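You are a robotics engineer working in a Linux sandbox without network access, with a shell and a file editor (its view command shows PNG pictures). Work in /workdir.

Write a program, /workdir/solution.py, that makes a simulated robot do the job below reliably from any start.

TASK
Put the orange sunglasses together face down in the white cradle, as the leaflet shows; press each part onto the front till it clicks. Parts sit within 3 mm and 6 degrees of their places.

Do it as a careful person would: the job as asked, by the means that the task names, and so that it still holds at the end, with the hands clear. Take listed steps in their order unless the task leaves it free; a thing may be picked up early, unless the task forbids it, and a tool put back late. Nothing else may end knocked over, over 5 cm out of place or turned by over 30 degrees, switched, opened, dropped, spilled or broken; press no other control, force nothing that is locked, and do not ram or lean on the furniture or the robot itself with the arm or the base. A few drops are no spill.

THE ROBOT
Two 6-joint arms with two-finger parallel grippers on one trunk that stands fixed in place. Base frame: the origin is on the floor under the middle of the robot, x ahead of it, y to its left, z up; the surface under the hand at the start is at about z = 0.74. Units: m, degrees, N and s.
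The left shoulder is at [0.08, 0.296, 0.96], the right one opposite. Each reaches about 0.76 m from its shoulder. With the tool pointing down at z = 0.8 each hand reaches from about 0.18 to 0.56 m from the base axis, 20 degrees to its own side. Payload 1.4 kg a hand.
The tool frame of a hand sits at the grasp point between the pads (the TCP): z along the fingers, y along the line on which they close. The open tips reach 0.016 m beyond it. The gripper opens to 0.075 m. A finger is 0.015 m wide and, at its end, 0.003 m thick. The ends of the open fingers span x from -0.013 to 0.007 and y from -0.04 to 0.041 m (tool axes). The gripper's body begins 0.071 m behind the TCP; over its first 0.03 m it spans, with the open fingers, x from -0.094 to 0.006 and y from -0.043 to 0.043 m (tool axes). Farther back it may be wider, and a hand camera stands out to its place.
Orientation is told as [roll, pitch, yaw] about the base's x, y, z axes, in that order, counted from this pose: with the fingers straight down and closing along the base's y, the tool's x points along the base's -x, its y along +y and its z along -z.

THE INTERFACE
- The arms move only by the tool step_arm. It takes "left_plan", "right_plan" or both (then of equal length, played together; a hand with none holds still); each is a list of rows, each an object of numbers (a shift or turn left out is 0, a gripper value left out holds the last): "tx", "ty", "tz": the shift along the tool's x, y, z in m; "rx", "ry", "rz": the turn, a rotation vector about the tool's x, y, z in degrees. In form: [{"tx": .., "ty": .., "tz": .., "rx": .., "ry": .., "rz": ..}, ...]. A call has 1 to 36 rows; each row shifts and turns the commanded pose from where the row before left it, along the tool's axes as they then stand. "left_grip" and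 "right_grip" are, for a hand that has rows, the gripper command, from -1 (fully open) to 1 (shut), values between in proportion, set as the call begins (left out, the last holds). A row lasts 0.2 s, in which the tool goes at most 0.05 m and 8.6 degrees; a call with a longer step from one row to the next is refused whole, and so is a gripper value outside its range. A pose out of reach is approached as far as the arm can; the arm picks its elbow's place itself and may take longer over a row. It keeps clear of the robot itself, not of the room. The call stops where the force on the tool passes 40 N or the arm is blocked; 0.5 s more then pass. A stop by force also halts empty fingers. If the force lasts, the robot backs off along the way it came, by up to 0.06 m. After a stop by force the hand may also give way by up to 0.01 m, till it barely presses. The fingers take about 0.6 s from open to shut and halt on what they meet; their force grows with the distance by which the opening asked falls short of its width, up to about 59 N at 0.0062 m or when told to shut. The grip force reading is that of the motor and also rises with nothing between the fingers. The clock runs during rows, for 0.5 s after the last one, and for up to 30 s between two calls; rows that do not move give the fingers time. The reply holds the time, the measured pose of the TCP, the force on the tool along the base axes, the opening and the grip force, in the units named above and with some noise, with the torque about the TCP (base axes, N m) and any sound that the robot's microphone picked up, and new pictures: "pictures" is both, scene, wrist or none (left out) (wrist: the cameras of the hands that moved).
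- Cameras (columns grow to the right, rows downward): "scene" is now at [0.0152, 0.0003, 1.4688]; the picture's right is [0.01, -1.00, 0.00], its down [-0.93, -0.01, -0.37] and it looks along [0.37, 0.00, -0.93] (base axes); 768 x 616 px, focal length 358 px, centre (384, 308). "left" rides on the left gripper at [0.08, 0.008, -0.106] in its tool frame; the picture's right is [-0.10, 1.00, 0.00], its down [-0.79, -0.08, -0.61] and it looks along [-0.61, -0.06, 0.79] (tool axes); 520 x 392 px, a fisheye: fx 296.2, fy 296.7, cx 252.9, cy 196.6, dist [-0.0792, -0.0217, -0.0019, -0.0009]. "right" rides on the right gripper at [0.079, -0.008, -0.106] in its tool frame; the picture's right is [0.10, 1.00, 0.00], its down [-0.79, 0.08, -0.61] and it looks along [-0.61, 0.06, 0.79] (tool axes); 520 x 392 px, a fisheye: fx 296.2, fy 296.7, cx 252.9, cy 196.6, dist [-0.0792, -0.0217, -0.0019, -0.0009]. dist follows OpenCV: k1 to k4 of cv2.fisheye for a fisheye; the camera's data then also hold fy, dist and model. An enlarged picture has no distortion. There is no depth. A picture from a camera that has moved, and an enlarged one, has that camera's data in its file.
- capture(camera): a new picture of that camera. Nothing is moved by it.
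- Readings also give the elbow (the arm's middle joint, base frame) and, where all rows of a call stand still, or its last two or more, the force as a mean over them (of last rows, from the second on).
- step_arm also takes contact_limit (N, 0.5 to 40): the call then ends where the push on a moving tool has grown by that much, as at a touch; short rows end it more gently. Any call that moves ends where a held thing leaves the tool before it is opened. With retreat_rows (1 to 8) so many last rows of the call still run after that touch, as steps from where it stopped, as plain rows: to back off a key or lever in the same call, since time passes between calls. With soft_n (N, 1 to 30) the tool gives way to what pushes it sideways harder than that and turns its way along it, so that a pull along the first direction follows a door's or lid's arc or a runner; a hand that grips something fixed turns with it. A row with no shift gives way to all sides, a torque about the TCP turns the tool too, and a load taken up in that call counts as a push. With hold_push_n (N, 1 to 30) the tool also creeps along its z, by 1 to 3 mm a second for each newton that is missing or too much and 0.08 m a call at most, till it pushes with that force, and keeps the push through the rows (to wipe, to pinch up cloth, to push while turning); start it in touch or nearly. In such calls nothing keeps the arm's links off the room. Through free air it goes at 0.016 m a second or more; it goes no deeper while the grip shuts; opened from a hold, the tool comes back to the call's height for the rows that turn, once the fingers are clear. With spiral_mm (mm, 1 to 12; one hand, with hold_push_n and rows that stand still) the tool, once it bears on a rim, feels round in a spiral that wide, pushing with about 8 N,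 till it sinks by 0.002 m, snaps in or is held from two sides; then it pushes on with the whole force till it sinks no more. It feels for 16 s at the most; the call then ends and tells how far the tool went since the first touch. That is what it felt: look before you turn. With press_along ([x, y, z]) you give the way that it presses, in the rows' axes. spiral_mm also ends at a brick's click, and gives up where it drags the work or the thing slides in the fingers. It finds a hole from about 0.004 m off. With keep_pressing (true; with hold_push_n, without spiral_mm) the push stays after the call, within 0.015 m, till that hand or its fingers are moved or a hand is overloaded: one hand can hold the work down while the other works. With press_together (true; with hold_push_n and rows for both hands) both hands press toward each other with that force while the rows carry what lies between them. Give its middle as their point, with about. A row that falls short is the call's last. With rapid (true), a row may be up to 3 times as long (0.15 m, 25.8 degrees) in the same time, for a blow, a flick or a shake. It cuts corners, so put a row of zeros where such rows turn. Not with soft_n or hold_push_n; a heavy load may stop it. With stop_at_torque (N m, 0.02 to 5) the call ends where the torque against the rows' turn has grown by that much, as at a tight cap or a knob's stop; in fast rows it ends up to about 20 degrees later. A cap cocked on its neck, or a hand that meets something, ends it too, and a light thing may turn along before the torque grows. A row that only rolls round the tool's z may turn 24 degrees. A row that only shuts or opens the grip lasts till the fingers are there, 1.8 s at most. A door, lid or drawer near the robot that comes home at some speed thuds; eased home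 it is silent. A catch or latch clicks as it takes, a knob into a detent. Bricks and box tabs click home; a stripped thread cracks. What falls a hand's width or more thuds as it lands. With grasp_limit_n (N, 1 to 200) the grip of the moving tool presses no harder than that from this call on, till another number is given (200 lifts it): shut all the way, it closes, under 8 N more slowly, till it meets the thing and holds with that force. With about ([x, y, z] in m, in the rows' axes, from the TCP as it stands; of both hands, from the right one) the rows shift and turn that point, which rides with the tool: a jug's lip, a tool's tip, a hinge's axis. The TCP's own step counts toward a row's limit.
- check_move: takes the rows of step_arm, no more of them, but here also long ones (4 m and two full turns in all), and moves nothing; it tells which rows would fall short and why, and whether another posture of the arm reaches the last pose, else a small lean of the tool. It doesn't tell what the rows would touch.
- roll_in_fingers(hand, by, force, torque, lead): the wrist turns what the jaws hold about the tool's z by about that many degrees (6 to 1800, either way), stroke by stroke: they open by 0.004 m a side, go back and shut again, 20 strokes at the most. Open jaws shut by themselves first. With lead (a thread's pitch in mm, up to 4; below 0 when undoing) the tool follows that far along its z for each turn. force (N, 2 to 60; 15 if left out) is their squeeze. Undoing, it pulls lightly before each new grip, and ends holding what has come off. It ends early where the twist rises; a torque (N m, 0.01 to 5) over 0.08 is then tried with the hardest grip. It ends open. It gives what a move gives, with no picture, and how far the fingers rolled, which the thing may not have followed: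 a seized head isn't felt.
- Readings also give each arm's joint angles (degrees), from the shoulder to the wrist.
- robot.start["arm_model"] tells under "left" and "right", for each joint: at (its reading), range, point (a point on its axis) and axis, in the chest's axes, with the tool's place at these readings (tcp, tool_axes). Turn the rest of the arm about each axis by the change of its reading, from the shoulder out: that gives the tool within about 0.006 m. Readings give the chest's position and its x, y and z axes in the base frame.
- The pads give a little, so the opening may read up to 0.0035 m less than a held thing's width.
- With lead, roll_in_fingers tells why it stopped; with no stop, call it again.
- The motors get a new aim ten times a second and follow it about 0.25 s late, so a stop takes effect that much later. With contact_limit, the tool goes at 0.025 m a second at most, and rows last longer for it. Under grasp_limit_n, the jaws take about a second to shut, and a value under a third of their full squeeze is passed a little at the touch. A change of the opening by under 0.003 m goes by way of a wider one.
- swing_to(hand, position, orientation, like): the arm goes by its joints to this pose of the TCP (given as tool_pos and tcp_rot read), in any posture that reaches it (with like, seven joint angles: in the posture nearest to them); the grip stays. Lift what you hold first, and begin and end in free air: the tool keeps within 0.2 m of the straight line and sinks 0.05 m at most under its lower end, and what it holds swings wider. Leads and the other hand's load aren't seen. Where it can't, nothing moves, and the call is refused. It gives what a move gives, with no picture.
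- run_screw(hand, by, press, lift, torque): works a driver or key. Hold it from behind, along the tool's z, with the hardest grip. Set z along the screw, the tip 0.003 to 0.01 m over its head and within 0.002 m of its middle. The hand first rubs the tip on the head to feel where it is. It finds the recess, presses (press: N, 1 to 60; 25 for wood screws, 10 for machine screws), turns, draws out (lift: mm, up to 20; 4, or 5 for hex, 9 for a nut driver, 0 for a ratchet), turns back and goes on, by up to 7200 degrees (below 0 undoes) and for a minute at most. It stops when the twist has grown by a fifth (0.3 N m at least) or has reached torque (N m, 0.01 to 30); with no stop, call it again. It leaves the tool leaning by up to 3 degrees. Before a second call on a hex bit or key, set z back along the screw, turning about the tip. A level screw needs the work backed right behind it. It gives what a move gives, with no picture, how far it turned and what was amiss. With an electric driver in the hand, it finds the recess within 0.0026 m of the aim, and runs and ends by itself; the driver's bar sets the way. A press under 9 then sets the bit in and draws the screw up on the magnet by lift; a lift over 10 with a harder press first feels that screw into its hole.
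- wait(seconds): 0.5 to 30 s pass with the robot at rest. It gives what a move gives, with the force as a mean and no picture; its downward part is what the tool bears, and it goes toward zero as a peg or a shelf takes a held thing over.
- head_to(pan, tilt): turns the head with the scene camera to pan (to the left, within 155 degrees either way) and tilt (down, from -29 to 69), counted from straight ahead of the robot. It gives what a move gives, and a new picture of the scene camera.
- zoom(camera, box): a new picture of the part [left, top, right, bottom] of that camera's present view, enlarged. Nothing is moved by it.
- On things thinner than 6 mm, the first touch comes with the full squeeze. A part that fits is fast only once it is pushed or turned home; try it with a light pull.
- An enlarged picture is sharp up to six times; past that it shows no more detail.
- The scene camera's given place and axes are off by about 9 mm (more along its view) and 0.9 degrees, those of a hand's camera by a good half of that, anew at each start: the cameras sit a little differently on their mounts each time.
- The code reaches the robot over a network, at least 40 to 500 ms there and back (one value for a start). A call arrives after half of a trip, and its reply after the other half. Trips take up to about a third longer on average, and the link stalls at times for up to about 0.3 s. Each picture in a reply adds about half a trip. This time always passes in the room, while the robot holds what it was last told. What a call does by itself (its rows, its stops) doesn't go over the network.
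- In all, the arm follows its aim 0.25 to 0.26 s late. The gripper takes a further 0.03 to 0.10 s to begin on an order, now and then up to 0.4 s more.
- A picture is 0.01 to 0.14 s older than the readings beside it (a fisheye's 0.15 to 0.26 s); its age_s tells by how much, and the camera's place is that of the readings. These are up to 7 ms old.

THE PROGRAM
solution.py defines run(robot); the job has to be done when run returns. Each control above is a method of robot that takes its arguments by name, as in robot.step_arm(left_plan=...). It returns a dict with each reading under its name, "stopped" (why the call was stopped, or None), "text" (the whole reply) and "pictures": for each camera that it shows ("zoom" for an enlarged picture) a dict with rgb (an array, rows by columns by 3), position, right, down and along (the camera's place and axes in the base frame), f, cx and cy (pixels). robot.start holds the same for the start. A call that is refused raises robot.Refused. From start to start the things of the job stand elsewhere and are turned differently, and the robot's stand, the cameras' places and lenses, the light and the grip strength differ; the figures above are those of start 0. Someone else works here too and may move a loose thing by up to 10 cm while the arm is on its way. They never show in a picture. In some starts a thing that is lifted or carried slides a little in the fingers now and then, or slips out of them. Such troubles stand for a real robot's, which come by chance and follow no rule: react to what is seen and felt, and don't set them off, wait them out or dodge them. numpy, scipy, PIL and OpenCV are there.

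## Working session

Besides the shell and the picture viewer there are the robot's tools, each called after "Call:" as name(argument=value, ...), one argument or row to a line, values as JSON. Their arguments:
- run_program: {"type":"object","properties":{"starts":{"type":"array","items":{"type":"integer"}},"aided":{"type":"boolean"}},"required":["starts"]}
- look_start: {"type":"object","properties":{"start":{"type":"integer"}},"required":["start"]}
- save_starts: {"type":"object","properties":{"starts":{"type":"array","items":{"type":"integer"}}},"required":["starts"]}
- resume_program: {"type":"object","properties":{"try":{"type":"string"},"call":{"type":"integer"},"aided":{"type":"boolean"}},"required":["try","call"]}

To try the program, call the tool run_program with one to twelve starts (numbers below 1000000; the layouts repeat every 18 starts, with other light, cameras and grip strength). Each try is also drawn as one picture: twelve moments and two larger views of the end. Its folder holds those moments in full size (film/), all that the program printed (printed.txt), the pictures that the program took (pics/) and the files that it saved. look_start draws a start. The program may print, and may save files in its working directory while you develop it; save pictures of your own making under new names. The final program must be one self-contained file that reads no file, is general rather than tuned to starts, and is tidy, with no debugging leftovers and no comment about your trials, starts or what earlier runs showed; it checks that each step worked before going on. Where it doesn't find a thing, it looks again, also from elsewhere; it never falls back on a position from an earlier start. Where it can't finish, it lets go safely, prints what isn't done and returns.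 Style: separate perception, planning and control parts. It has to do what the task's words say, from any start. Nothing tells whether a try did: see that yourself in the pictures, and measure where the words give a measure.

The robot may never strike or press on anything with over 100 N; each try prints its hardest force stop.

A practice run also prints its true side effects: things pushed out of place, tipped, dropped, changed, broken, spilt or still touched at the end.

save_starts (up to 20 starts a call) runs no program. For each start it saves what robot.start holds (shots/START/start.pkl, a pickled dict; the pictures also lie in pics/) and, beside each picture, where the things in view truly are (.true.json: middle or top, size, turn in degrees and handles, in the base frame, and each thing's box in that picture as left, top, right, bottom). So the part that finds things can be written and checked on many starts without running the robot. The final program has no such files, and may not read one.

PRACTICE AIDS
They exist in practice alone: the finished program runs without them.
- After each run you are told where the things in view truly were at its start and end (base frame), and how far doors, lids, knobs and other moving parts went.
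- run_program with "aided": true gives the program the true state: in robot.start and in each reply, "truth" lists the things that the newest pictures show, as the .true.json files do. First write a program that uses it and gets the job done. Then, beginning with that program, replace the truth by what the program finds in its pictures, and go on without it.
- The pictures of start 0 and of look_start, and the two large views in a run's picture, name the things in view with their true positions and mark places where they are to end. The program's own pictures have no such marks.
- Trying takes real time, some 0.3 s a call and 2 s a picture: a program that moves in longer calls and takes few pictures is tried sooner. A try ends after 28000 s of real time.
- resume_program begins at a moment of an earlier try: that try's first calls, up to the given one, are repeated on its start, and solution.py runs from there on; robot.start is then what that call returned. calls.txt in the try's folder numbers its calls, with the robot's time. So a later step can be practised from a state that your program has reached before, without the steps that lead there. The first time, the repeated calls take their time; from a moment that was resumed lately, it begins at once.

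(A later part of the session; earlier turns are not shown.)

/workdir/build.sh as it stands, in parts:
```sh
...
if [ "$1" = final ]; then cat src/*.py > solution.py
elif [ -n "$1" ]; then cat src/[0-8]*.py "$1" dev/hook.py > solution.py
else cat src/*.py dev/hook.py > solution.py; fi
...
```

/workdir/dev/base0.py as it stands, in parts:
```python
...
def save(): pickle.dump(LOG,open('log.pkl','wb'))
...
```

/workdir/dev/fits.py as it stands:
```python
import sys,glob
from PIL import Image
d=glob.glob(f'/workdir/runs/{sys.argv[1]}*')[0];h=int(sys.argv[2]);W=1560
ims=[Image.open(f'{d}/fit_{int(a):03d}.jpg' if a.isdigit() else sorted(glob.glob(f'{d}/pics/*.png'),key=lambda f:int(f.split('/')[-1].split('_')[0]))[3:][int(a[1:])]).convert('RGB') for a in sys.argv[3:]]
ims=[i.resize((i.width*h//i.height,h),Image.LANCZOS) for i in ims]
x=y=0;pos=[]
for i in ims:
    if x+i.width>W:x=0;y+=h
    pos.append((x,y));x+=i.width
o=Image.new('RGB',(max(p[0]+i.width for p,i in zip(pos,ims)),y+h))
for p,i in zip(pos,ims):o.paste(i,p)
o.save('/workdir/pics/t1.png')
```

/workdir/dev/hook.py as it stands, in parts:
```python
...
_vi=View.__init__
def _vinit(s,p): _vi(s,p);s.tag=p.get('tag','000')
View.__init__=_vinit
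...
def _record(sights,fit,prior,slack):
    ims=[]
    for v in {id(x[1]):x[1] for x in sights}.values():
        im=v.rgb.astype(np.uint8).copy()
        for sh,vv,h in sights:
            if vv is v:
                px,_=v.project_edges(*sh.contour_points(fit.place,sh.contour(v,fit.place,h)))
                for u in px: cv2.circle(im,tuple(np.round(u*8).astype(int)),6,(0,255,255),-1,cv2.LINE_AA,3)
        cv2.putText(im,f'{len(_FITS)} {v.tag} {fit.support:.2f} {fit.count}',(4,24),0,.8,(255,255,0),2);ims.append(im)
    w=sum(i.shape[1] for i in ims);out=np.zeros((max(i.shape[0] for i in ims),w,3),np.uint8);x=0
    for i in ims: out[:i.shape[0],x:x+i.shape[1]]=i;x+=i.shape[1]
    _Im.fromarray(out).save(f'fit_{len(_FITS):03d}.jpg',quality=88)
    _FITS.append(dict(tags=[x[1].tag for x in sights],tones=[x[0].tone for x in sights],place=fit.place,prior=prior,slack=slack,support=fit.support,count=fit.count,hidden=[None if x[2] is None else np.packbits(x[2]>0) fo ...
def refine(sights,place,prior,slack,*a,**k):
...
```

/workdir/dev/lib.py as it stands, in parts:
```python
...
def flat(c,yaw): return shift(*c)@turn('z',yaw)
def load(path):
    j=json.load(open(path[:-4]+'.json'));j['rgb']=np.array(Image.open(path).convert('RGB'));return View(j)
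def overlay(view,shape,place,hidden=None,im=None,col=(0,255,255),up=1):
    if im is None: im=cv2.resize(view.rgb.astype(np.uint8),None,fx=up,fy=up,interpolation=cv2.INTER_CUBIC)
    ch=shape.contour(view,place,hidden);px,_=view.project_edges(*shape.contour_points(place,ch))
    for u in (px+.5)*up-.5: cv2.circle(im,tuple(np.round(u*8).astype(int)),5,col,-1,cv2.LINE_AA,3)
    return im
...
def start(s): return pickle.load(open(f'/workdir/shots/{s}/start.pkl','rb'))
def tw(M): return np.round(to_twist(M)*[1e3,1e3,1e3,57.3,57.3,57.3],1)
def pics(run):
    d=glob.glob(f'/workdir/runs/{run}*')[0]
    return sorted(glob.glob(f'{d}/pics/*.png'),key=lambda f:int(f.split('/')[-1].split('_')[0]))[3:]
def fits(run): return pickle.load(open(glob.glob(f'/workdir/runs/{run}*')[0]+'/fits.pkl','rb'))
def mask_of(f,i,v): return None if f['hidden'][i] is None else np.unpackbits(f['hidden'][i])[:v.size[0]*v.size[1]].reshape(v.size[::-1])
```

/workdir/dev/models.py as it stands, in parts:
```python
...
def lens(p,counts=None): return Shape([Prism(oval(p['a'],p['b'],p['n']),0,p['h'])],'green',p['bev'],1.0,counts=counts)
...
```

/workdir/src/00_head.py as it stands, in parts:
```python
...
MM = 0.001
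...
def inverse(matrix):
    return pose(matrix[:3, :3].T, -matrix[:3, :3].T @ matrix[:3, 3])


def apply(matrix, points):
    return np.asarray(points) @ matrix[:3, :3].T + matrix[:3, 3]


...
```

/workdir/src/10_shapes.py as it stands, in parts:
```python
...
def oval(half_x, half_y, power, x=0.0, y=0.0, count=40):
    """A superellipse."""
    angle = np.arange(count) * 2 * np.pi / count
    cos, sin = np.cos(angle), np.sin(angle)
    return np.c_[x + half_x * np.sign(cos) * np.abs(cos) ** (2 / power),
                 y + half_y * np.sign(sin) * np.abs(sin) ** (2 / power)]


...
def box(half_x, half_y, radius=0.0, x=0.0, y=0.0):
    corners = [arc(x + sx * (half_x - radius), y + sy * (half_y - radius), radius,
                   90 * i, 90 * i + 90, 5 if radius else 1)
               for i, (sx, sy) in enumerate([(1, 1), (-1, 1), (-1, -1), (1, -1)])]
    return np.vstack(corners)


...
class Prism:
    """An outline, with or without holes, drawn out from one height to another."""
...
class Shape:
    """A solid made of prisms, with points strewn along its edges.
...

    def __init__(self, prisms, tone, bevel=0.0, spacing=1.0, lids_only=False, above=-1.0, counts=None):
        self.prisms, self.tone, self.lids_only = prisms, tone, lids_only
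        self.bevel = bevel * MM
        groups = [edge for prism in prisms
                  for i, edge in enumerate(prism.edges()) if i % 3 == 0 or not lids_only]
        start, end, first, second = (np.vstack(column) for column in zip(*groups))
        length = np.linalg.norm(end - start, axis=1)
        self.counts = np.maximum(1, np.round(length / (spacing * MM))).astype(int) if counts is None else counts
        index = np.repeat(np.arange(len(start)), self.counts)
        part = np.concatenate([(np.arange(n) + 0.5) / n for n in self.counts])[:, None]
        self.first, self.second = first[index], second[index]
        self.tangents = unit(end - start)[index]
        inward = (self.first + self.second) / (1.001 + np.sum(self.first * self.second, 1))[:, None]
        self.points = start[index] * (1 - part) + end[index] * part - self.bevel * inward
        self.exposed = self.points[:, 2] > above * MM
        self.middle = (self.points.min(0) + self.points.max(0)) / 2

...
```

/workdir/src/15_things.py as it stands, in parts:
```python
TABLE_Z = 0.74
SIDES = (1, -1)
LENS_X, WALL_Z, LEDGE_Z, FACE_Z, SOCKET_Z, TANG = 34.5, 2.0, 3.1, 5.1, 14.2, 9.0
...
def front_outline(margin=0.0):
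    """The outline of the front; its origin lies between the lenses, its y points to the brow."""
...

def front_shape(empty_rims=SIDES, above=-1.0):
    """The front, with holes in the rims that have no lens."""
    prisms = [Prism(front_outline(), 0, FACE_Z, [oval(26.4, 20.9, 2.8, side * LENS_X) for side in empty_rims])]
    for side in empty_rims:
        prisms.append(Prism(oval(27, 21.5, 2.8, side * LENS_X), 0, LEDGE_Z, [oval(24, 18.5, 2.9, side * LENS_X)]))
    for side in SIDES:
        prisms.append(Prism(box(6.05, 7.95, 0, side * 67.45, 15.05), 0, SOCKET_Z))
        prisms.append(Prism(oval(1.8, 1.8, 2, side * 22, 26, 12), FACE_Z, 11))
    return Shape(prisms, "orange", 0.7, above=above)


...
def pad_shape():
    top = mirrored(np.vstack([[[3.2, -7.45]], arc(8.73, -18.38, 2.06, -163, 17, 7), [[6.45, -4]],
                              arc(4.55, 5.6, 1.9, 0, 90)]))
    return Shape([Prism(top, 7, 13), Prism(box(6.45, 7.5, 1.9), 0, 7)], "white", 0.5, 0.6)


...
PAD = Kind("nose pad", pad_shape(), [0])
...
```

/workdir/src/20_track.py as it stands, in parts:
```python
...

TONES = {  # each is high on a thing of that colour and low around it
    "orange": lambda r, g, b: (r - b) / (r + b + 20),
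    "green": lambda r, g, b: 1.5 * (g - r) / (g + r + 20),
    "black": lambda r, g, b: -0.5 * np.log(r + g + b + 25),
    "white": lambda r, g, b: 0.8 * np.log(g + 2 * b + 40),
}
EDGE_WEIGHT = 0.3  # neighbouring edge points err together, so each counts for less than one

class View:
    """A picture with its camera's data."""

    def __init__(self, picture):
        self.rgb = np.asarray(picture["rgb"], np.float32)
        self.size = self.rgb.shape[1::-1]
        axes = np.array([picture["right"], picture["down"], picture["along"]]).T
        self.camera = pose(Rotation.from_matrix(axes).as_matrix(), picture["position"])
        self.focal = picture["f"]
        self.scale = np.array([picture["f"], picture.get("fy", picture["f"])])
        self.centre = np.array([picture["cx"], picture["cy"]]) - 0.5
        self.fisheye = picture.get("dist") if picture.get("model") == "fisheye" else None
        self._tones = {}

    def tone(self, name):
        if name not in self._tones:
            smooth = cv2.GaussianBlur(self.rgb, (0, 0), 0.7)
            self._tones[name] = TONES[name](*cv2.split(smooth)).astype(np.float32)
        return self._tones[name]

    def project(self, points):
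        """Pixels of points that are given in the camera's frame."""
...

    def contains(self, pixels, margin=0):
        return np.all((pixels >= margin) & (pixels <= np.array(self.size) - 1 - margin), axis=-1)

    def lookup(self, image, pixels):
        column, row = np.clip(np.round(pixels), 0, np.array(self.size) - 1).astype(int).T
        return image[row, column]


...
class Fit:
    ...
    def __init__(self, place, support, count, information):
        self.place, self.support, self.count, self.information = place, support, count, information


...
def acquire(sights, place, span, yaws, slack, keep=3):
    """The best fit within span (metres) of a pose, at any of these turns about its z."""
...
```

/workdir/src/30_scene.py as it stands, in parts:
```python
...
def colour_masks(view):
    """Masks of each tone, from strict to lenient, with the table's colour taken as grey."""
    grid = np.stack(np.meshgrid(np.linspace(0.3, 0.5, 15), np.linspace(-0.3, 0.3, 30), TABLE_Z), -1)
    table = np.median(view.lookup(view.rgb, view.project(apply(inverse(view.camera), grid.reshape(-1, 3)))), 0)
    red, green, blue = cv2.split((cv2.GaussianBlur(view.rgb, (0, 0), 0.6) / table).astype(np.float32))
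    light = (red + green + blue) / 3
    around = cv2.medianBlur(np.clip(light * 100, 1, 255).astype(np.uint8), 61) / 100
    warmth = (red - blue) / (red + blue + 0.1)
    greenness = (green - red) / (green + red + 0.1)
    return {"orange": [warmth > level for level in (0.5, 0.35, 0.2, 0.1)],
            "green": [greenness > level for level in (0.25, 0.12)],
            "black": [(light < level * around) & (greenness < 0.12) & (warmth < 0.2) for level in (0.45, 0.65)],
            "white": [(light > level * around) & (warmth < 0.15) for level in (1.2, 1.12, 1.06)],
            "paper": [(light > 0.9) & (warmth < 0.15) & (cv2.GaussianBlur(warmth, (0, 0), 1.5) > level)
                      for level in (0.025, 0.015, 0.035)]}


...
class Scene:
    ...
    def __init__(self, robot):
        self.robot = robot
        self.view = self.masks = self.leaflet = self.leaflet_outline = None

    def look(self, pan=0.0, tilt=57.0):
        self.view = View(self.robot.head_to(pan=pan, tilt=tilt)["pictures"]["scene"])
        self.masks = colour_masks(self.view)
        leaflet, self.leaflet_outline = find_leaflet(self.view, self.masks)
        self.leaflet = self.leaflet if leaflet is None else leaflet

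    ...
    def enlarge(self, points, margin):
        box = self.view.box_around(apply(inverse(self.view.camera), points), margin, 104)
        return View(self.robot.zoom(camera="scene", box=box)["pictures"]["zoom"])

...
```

```bash
cd /workdir; python3 -c "
import json,glob
j=json.load(open(glob.glob('shots/0/pics/*scene.true.json')[0]))
for t in j['things']: print(t)
print([k for k in j if k!='things'])
"; ls runs/003_start0/pics | head -40; ls pics
```

```text
{'name': 'frame front', 'centre': [0.533, 0.283, 0.771], 'size': [0.147, 0.056, 0.014], 'yaw': -83.0, 'tilt': 0, 'foot_top_z': [0.764, 0.778], 'box': [232, 201, 296, 226]}
{'name': 'sun lens', 'centre': [0.328, 0.321, 0.766], 'size': [0.052, 0.041, 0.004], 'yaw': -62.0, 'tilt': 0, 'foot_top_z': [0.764, 0.768], 'box': [222, 283, 248, 304]}
{'name': 'sun lens', 'centre': [0.371, 0.242, 0.766], 'size': [0.052, 0.041, 0.004], 'yaw': -62.0, 'tilt': 0, 'foot_top_z': [0.764, 0.768], 'box': [262, 265, 287, 286]}
{'name': 'nose pad', 'centre': [0.365, -0.057, 0.746], 'size': [0.021, 0.028, 0.013], 'yaw': 61.0, 'tilt': 0, 'foot_top_z': [0.74, 0.753], 'box': [404, 275, 416, 289]}
{'name': 'brow bar', 'centre': [0.561, 0.12, 0.746], 'size': [0.085, 0.009, 0.012], 'yaw': 107.0, 'tilt': 0, 'foot_top_z': [0.74, 0.752], 'box': [318, 203, 353, 216]}
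{'name': 'temple arm', 'centre': [0.478, -0.18, 0.82], 'size': [0.005, 0.03, 0.139], 'yaw': -94.0, 'tilt': 0, 'foot_top_z': [0.751, 0.89], 'box': [461, 204, 477, 235]}
{'name': 'temple arm', 'centre': [0.474, -0.24, 0.82], 'size': [0.005, 0.03, 0.139], 'yaw': -94.0, 'tilt': 0, 'foot_top_z': [0.751, 0.89], 'box': [486, 205, 507, 237]}
{'name': 'lens holder', 'centre': [0.349, 0.281, 0.752], 'size': [0.16, 0.05, 0.024], 'yaw': -62.0, 'tilt': 0, 'foot_top_z': [0.74, 0.764], 'box': [220, 264, 295, 313]}
{'name': 'frame rest', 'centre': [0.53, 0.283, 0.752], 'size': [0.15, 0.08, 0.024], 'yaw': -83.0, 'tilt': 0, 'foot_top_z': [0.74, 0.764], 'box': [235, 201, 299, 238]}
{'name': 'temple holder', 'centre': [0.485, -0.21, 0.75], 'size': [0.11, 0.06, 0.02], 'yaw': -94.0, 'tilt': 0, 'foot_top_z': [0.74, 0.76], 'box': [450, 222, 499, 251]}
['time_s']
000_left.json
000_left.png
000_right.json
000_right.png
000_scene.json
000_scene.png
002_zoom.json
002_zoom.png
003_zoom.json
003_zoom.png
004_zoom.json
004_zoom.png
005_zoom.json
005_zoom.png
006_zoom.json
006_zoom.png
007_zoom.json
007_zoom.png
008_zoom.json
008_zoom.png
009_zoom.json
009_zoom.png
010_zoom.json
010_zoom.png
011_zoom.json
011_zoom.png
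012_zoom.json
012_zoom.png
013_zoom.json
013_zoom.png
014_zoom.json
014_zoom.png
015_zoom.json
015_zoom.png
016_zoom.json
016_zoom.png
sheet0.png
sheet1.png
sheet2.png
t1.png
t2.png
t3.png
```

```bash
cd /workdir; python3 dev/fits.py 012 390 p47 p46 p51 p50 p52 p54 && echo ok
```

```text
ok
```

View /workdir/pics/t1.png

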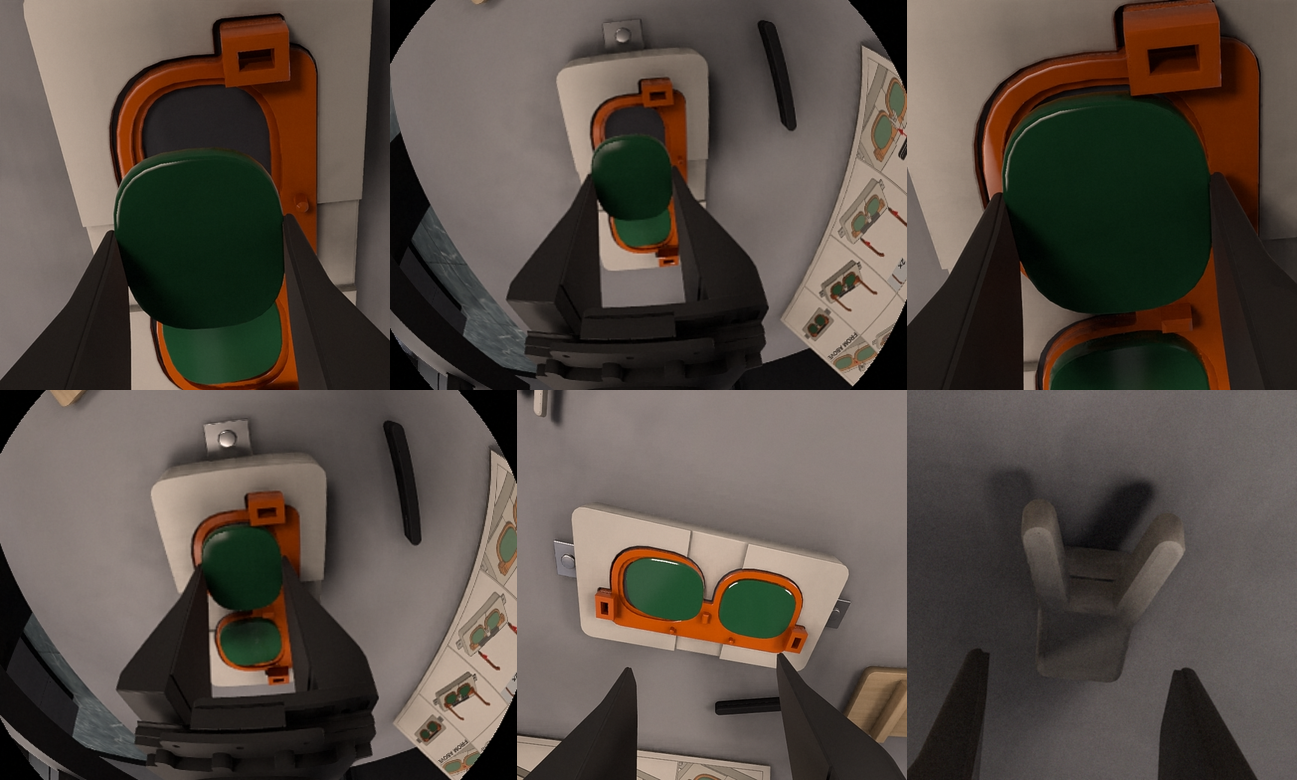

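```bash
cd /workdir; cat > dev/t3.py <<'E'
exec(open('/workdir/dev/lib.py').read())
for s in range(18):
    out=f'{s:2d}'
    for c in('left','right','scene'):
        v=View(start(s)['pictures'][c])
        grid=np.stack(np.meshgrid(np.linspace(0.3,0.5,15),np.linspace(-0.4,0.4,40),TABLE_Z),-1).reshape(-1,3)
        px=v.project(apply(inverse(v.camera),grid));px=px[v.contains(px,20)]
        t=np.median(v.lookup(v.rgb,px),0);out+=f'  {c} {np.round(t).astype(int)} w{(t[0]-t[2])/(t[0]+t[2]):.3f} g{(t[1]-t[0])/(t[0]+t[1]):.3f}'
    print(out)
v=load(pics('012')[54])
for n,(x,y) in dict(leg=(180,200),body=(240,330),body2=(200,350),table=(400,120),shadow=(130,120),dark=(290,150),fing=(60,460)).items():
    t=v.rgb[y-6:y+6,x-6:x+6].reshape(-1,3);print(n,t.mean(0).round(1),t.std(0).round(1))
v=load(pics('012')[52])
for n,(x,y) in dict(cradle=(120,190),slot=(270,220),table=(400,120),lens=(180,270),orange=(230,308)).items():
    t=v.rgb[y-3:y+3,x-3:x+3].reshape(-1,3);print(n,t.mean(0).round(1),t.std(0).round(1))
E
python3 dev/t3.py
```

```text
 0  left [139 126 122] w0.065 g-0.049  right [134 124 123] w0.043 g-0.039  scene [129 123 119] w0.040 g-0.024
 1  left [136 119 112] w0.097 g-0.067  right [140 126 124] w0.061 g-0.053  scene [115 104 103] w0.055 g-0.050
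 2  left [156 151 155] w0.003 g-0.016  right [163 151 149] w0.045 g-0.038  scene [151 145 151] w0.000 g-0.020
 3  left [157 147 138] w0.064 g-0.033  right [125 121 124] w0.004 g-0.016  scene [149 147 152] w-0.010 g-0.007
 4  left [138 142 145] w-0.025 g0.014  right [108 119 124] w-0.069 g0.048  scene [143 134 133] w0.036 g-0.032
 5  left [130 122 122] w0.030 g-0.032  right [133 123 125] w0.031 g-0.039  scene [124 118 120] w0.016 g-0.025
 6  left [170 170 177] w-0.020 g0.000  right [156 146 150] w0.020 g-0.033  scene [161 158 166] w-0.014 g-0.009
 7  left [153 142 140] w0.044 g-0.037  right [142 140 145] w-0.009 g-0.009  scene [158 146 147] w0.034 g-0.038
 8  left [115 110 113] w0.009 g-0.022  right [132 130 135] w-0.011 g-0.008  scene [132 131 135] w-0.011 g-0.004
 9  left [120 114 116] w0.017 g-0.023  right [126 119 124] w0.010 g-0.029  scene [112 105 110] w0.009 g-0.032
10  left [157 145 141] w0.054 g-0.040  right [150 141 137] w0.045 g-0.031  scene [118 111 108] w0.044 g-0.033
11  left [119 114 114] w0.021 g-0.021  right [108 105 108] w0.000 g-0.014  scene [126 122 126] w0.000 g-0.014
12  left [130 118 118] w0.051 g-0.048  right [113 103 106] w0.032 g-0.046  scene [128 112 111] w0.071 g-0.067
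13  left [152 140 127] w0.088 g-0.039  right [133 128 126] w0.027 g-0.019  scene [139 132 127] w0.045 g-0.026
14  left [124 114 116] w0.035 g-0.044  right [131 120 122] w0.036 g-0.044  scene [124 116 120] w0.018 g-0.033
15  left [144 148 156] w-0.040 g0.014  right [154 145 148] w0.020 g-0.032  scene [155 152 155] w0.000 g-0.010
16  left [135 132 135] w0.000 g-0.011  right [134 133 136] w-0.007 g-0.004  scene [123 122 125] w-0.008 g-0.004
17  left [141 127 123] w0.068 g-0.052  right [135 128 126] w0.036 g-0.027  scene [129 119 114] w0.062 g-0.040
leg [100.2  90.4  83.8] [4.1 4.1 3.8]
body [48.9 44.7 42.7] [5.3 4.9 4.6]
body2 [47.2 42.9 40.6] [5.5 5.  4.5]
table [97.  90.3 89.3] [2.6 2.1 2.4]
shadow [49.  45.7 46.2] [2.5 2.7 2.8]
dark [23.3 21.5 22.9] [2.6 2.4 2.5]
fing [25.3 21.3 18.6] [3.  2.6 2.4]
cradle [192.4 172.4 156.5] [0.7 1.1 0.7]
slot [198.8 176.8 160. ] [0.8 0.8 0.9]
table [137.7 126.1 121.4] [1.  0.9 1. ]
lens [48.4 84.3 56.4] [1.4 0.8 1. ]
orange [164.5  76.   11.1] [41.5  7.9 12.3]
```

```bash
cd /workdir; python3 - <<'E'
import re
def sub(f,a,b,n=1):
    s=open(f).read();assert s.count(a)>=1,(f,a);open(f,'w').write(s.replace(a,b) if n==0 else s.replace(a,b,n))
sub('src/10_shapes.py',', above=-1.0, counts=None):',', above=-1.0):')
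sub('src/10_shapes.py','''        self.counts = np.maximum(1, np.round(length / (spacing * MM))).astype(int) if counts is None else counts
        index = np.repeat(np.arange(len(start)), self.counts)
        part = np.concatenate([(np.arange(n) + 0.5) / n for n in self.counts])[:, None]''','''        counts = np.maximum(1, np.round(length / (spacing * MM))).astype(int)
        index = np.repeat(np.arange(len(start)), counts)
        part = np.concatenate([(np.arange(n) + 0.5) / n for n in counts])[:, None]''')
sub('src/15_things.py','''def front_shape(empty_rims=SIDES, above=-1.0):
    """The front, with holes in the rims that have no lens."""
    prisms = [Prism(front_outline(), 0, FACE_Z, [oval(26.4, 20.9, 2.8, side * LENS_X) for side in empty_rims])]
    for side in empty_rims:
        prisms.append(Prism(oval(27, 21.5, 2.8, side * LENS_X), 0, LEDGE_Z, [oval(24, 18.5, 2.9, side * LENS_X)]))
    for side in SIDES:
        prisms.append(Prism(box(6.05, 7.95, 0, side * 67.45, 15.05), 0, SOCKET_Z))
        prisms.append(Prism(oval(1.8, 1.8, 2, side * 22, 26, 12), FACE_Z, 11))
    return Shape(prisms, "orange", 0.7, above=above)''','''def front_shape(empty_rims=SIDES, above=-1.0, place=np.eye(4)):
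    """The front, with holes in the rims that have no lens."""
    solids = [(front_outline(), 0, FACE_Z, [oval(26.4, 20.9, 2.8, side * LENS_X) for side in empty_rims])]
    for side in empty_rims:
        solids.append((oval(27, 21.5, 2.8, side * LENS_X), 0, LEDGE_Z, [oval(24, 18.5, 2.9, side * LENS_X)]))
    for side in SIDES:
        solids.append((box(6.05, 7.95, 0, side * 67.45, 15.05), 0, SOCKET_Z))
        solids.append((oval(1.8, 1.8, 2, side * 22, 26, 12), FACE_Z, 11))
    return Shape([Prism(*solid, place=place) for solid in solids], "orange", 0.7, above=above)''')
sub('src/15_things.py','''Prism(box(6.45, 7.5, 1.9), 0, 7)], "white", 0.5, 0.6)''','''Prism(box(6.45, 7.5, 1.9), 0, 7)], "cream", 0.5, 0.6)''')
sub('src/20_track.py','''TONES = {  # each is high on a thing of that colour and low around it
    "orange": lambda r, g, b: (r - b) / (r + b + 20),
    "green": lambda r, g, b: 1.5 * (g - r) / (g + r + 20),
    "black": lambda r, g, b: -0.5 * np.log(r + g + b + 25),
    "white": lambda r, g, b: 0.8 * np.log(g + 2 * b + 40),
}
''','''GREY = 130.0  # pictures are balanced so that the table has this level in each colour


def creaminess(red, green, blue):
    warmth = cv2.GaussianBlur((red - blue) / (red + blue + 10), (0, 0), 1.3)
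    return 8 * np.minimum(warmth, 0.1) - 2.5 * np.maximum(warmth - 0.2, 0)


TONES = {  # each is high on a thing of that colour and low around it
    "orange": lambda r, g, b: np.maximum((r - b) / (r + b + 20), 0),
    "green": lambda r, g, b: 1.5 * np.maximum((g - r) / (g + r + 20), -0.05),
    "black": lambda r, g, b: -0.5 * np.log(r + g + b + 25),
    "white": lambda r, g, b: 0.8 * np.log(g + 2 * b + 40),
    "cream": creaminess,
}
''')
sub('src/20_track.py','''    def __init__(self, picture):
        self.rgb = np.asarray(picture["rgb"], np.float32)''','''    def __init__(self, picture, balance=1.0):
        self.rgb = np.float32(picture["rgb"] * np.asarray(balance))''')
sub('src/20_track.py','''    def contains(self, pixels, margin=0):''','''    def balance(self):
        """The gains that would turn the table in this picture grey."""
        grid = np.stack(np.meshgrid(np.linspace(0.3, 0.55, 25), np.linspace(-0.3, 0.3, 60), TABLE_Z), -1)
        pixels = self.project(apply(inverse(self.camera), grid.reshape(-1, 3)))
        colours = self.lookup(cv2.blur(self.rgb, (3, 3)), pixels[self.contains(pixels, 20)])
        light = colours.sum(1)
        plain = colours[np.abs(light / np.median(light) - 1) < 0.15]
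        return GREY * 3 / np.median(light) / np.median(plain / plain.mean(1, keepdims=True), 0)

    def contains(self, pixels, margin=0):''')
sub('src/30_scene.py','''    """Masks of each tone, from strict to lenient, with the table's colour taken as grey."""
    grid = np.stack(np.meshgrid(np.linspace(0.3, 0.5, 15), np.linspace(-0.3, 0.3, 30), TABLE_Z), -1)
    table = np.median(view.lookup(view.rgb, view.project(apply(inverse(view.camera), grid.reshape(-1, 3)))), 0)
    red, green, blue = cv2.split((cv2.GaussianBlur(view.rgb, (0, 0), 0.6) / table).astype(np.float32))''','''    """Masks of each tone, from strict to lenient."""
    red, green, blue = cv2.split(cv2.GaussianBlur(view.rgb, (0, 0), 0.6) / np.float32(GREY))''')
sub('src/30_scene.py','''            "paper":''','''            "cream": [(light > level * around) & (warmth < 0.15) for level in (1.2, 1.12, 1.06)],
            "paper":''')
sub('src/30_scene.py','''        self.view = self.masks = self.leaflet = self.leaflet_outline = None
''','''        self.view = self.balance = self.masks = self.leaflet = self.leaflet_outline = None
''')
sub('src/30_scene.py','''        self.view = View(self.robot.head_to(pan=pan, tilt=tilt)["pictures"]["scene"])
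''','''        picture = self.robot.head_to(pan=pan, tilt=tilt)["pictures"]["scene"]
        self.balance = View(picture).balance()
        self.view = View(picture, self.balance)
''')
sub('src/30_scene.py','''box=box)["pictures"]["zoom"])''','''box=box)["pictures"]["zoom"], self.balance)''')
sub('dev/hook.py','''def _vinit(s,p): _vi(s,p);''','''def _vinit(s,p,*a): _vi(s,p,*a);s.gain=a[0] if a else 1.0;''')
sub('dev/hook.py','im=v.rgb.astype(np.uint8).copy()','im=np.clip(v.rgb,0,255).astype(np.uint8).copy()')
sub('dev/hook.py','tones=[x[0].tone for x in sights],','tones=[x[0].tone for x in sights],gain=[x[1].gain for x in sights],')
sub('dev/lib.py',"def load(path):","def load(path,gain=1.0):")
sub('dev/lib.py',"return View(j)","return View(j,gain)")
sub('dev/lib.py',"view.rgb.astype(np.uint8)","np.clip(view.rgb,0,255).astype(np.uint8)")
E
cat > dev/t3.py <<'E'
exec(open('/workdir/dev/lib.py').read())
F=fits('012');P=pics('012')
g=View(start(0)['pictures']['right']).balance();print(g)
ims=[]
for i,f in enumerate(F):
    if i in(62,63,9):
        gg=g if i>9 else View(start(0)['pictures']['scene']).balance()
        v=load(P[int(f['tags'][0][1:])],gg);h=mask_of(f,0,v)
        r=acquire([(PAD.shape,v,h)],f['prior'],.006 if i==63 else .025,(0,) if i>9 else np.arange(0,360,7.5),f['slack'])
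        print(i,r.support,r.count,f['support'],tw(inverse(f['prior'])@r.place),tw(inverse(f['prior'])@f['place']))
        ims.append(overlay(v,PAD.shape,r.place,h));ims.append(np.repeat(np.clip(v.tone('cream')*200+80,0,255).astype('u1')[...,None],3,2))
ims=[cv2.resize(i,(390,390),interpolation=cv2.INTER_AREA) for i in ims]
Image.fromarray(np.vstack([np.hstack(ims[::2]),np.hstack(ims[1::2])])).save('pics/t1.png')
E
python3 dev/t3.py
```

```text
[0.9197548 0.9867978 1.0077274]
9 0.8416666666666667 202 0.6489795918367347 [  3.5  -6.7 -13.    0.1  -0.1 -86.7] [ -1.8  -9.1 -25.1   0.   -0.2 -87. ]
62 0.863013698630137 189 0.7945205479452054 [-0.1  2.1 -3.3  0.2  0.1  1.5] [-0.   2.  -3.2  0.2  0.1  1.4]
63 0.7450980392156863 152 0.4926829268292683 [ 0.9 -0.5  0.3  0.3 -0.  -0.1] [ 0.8  0.  -0.4  0.2 -0.  -0.3]
```

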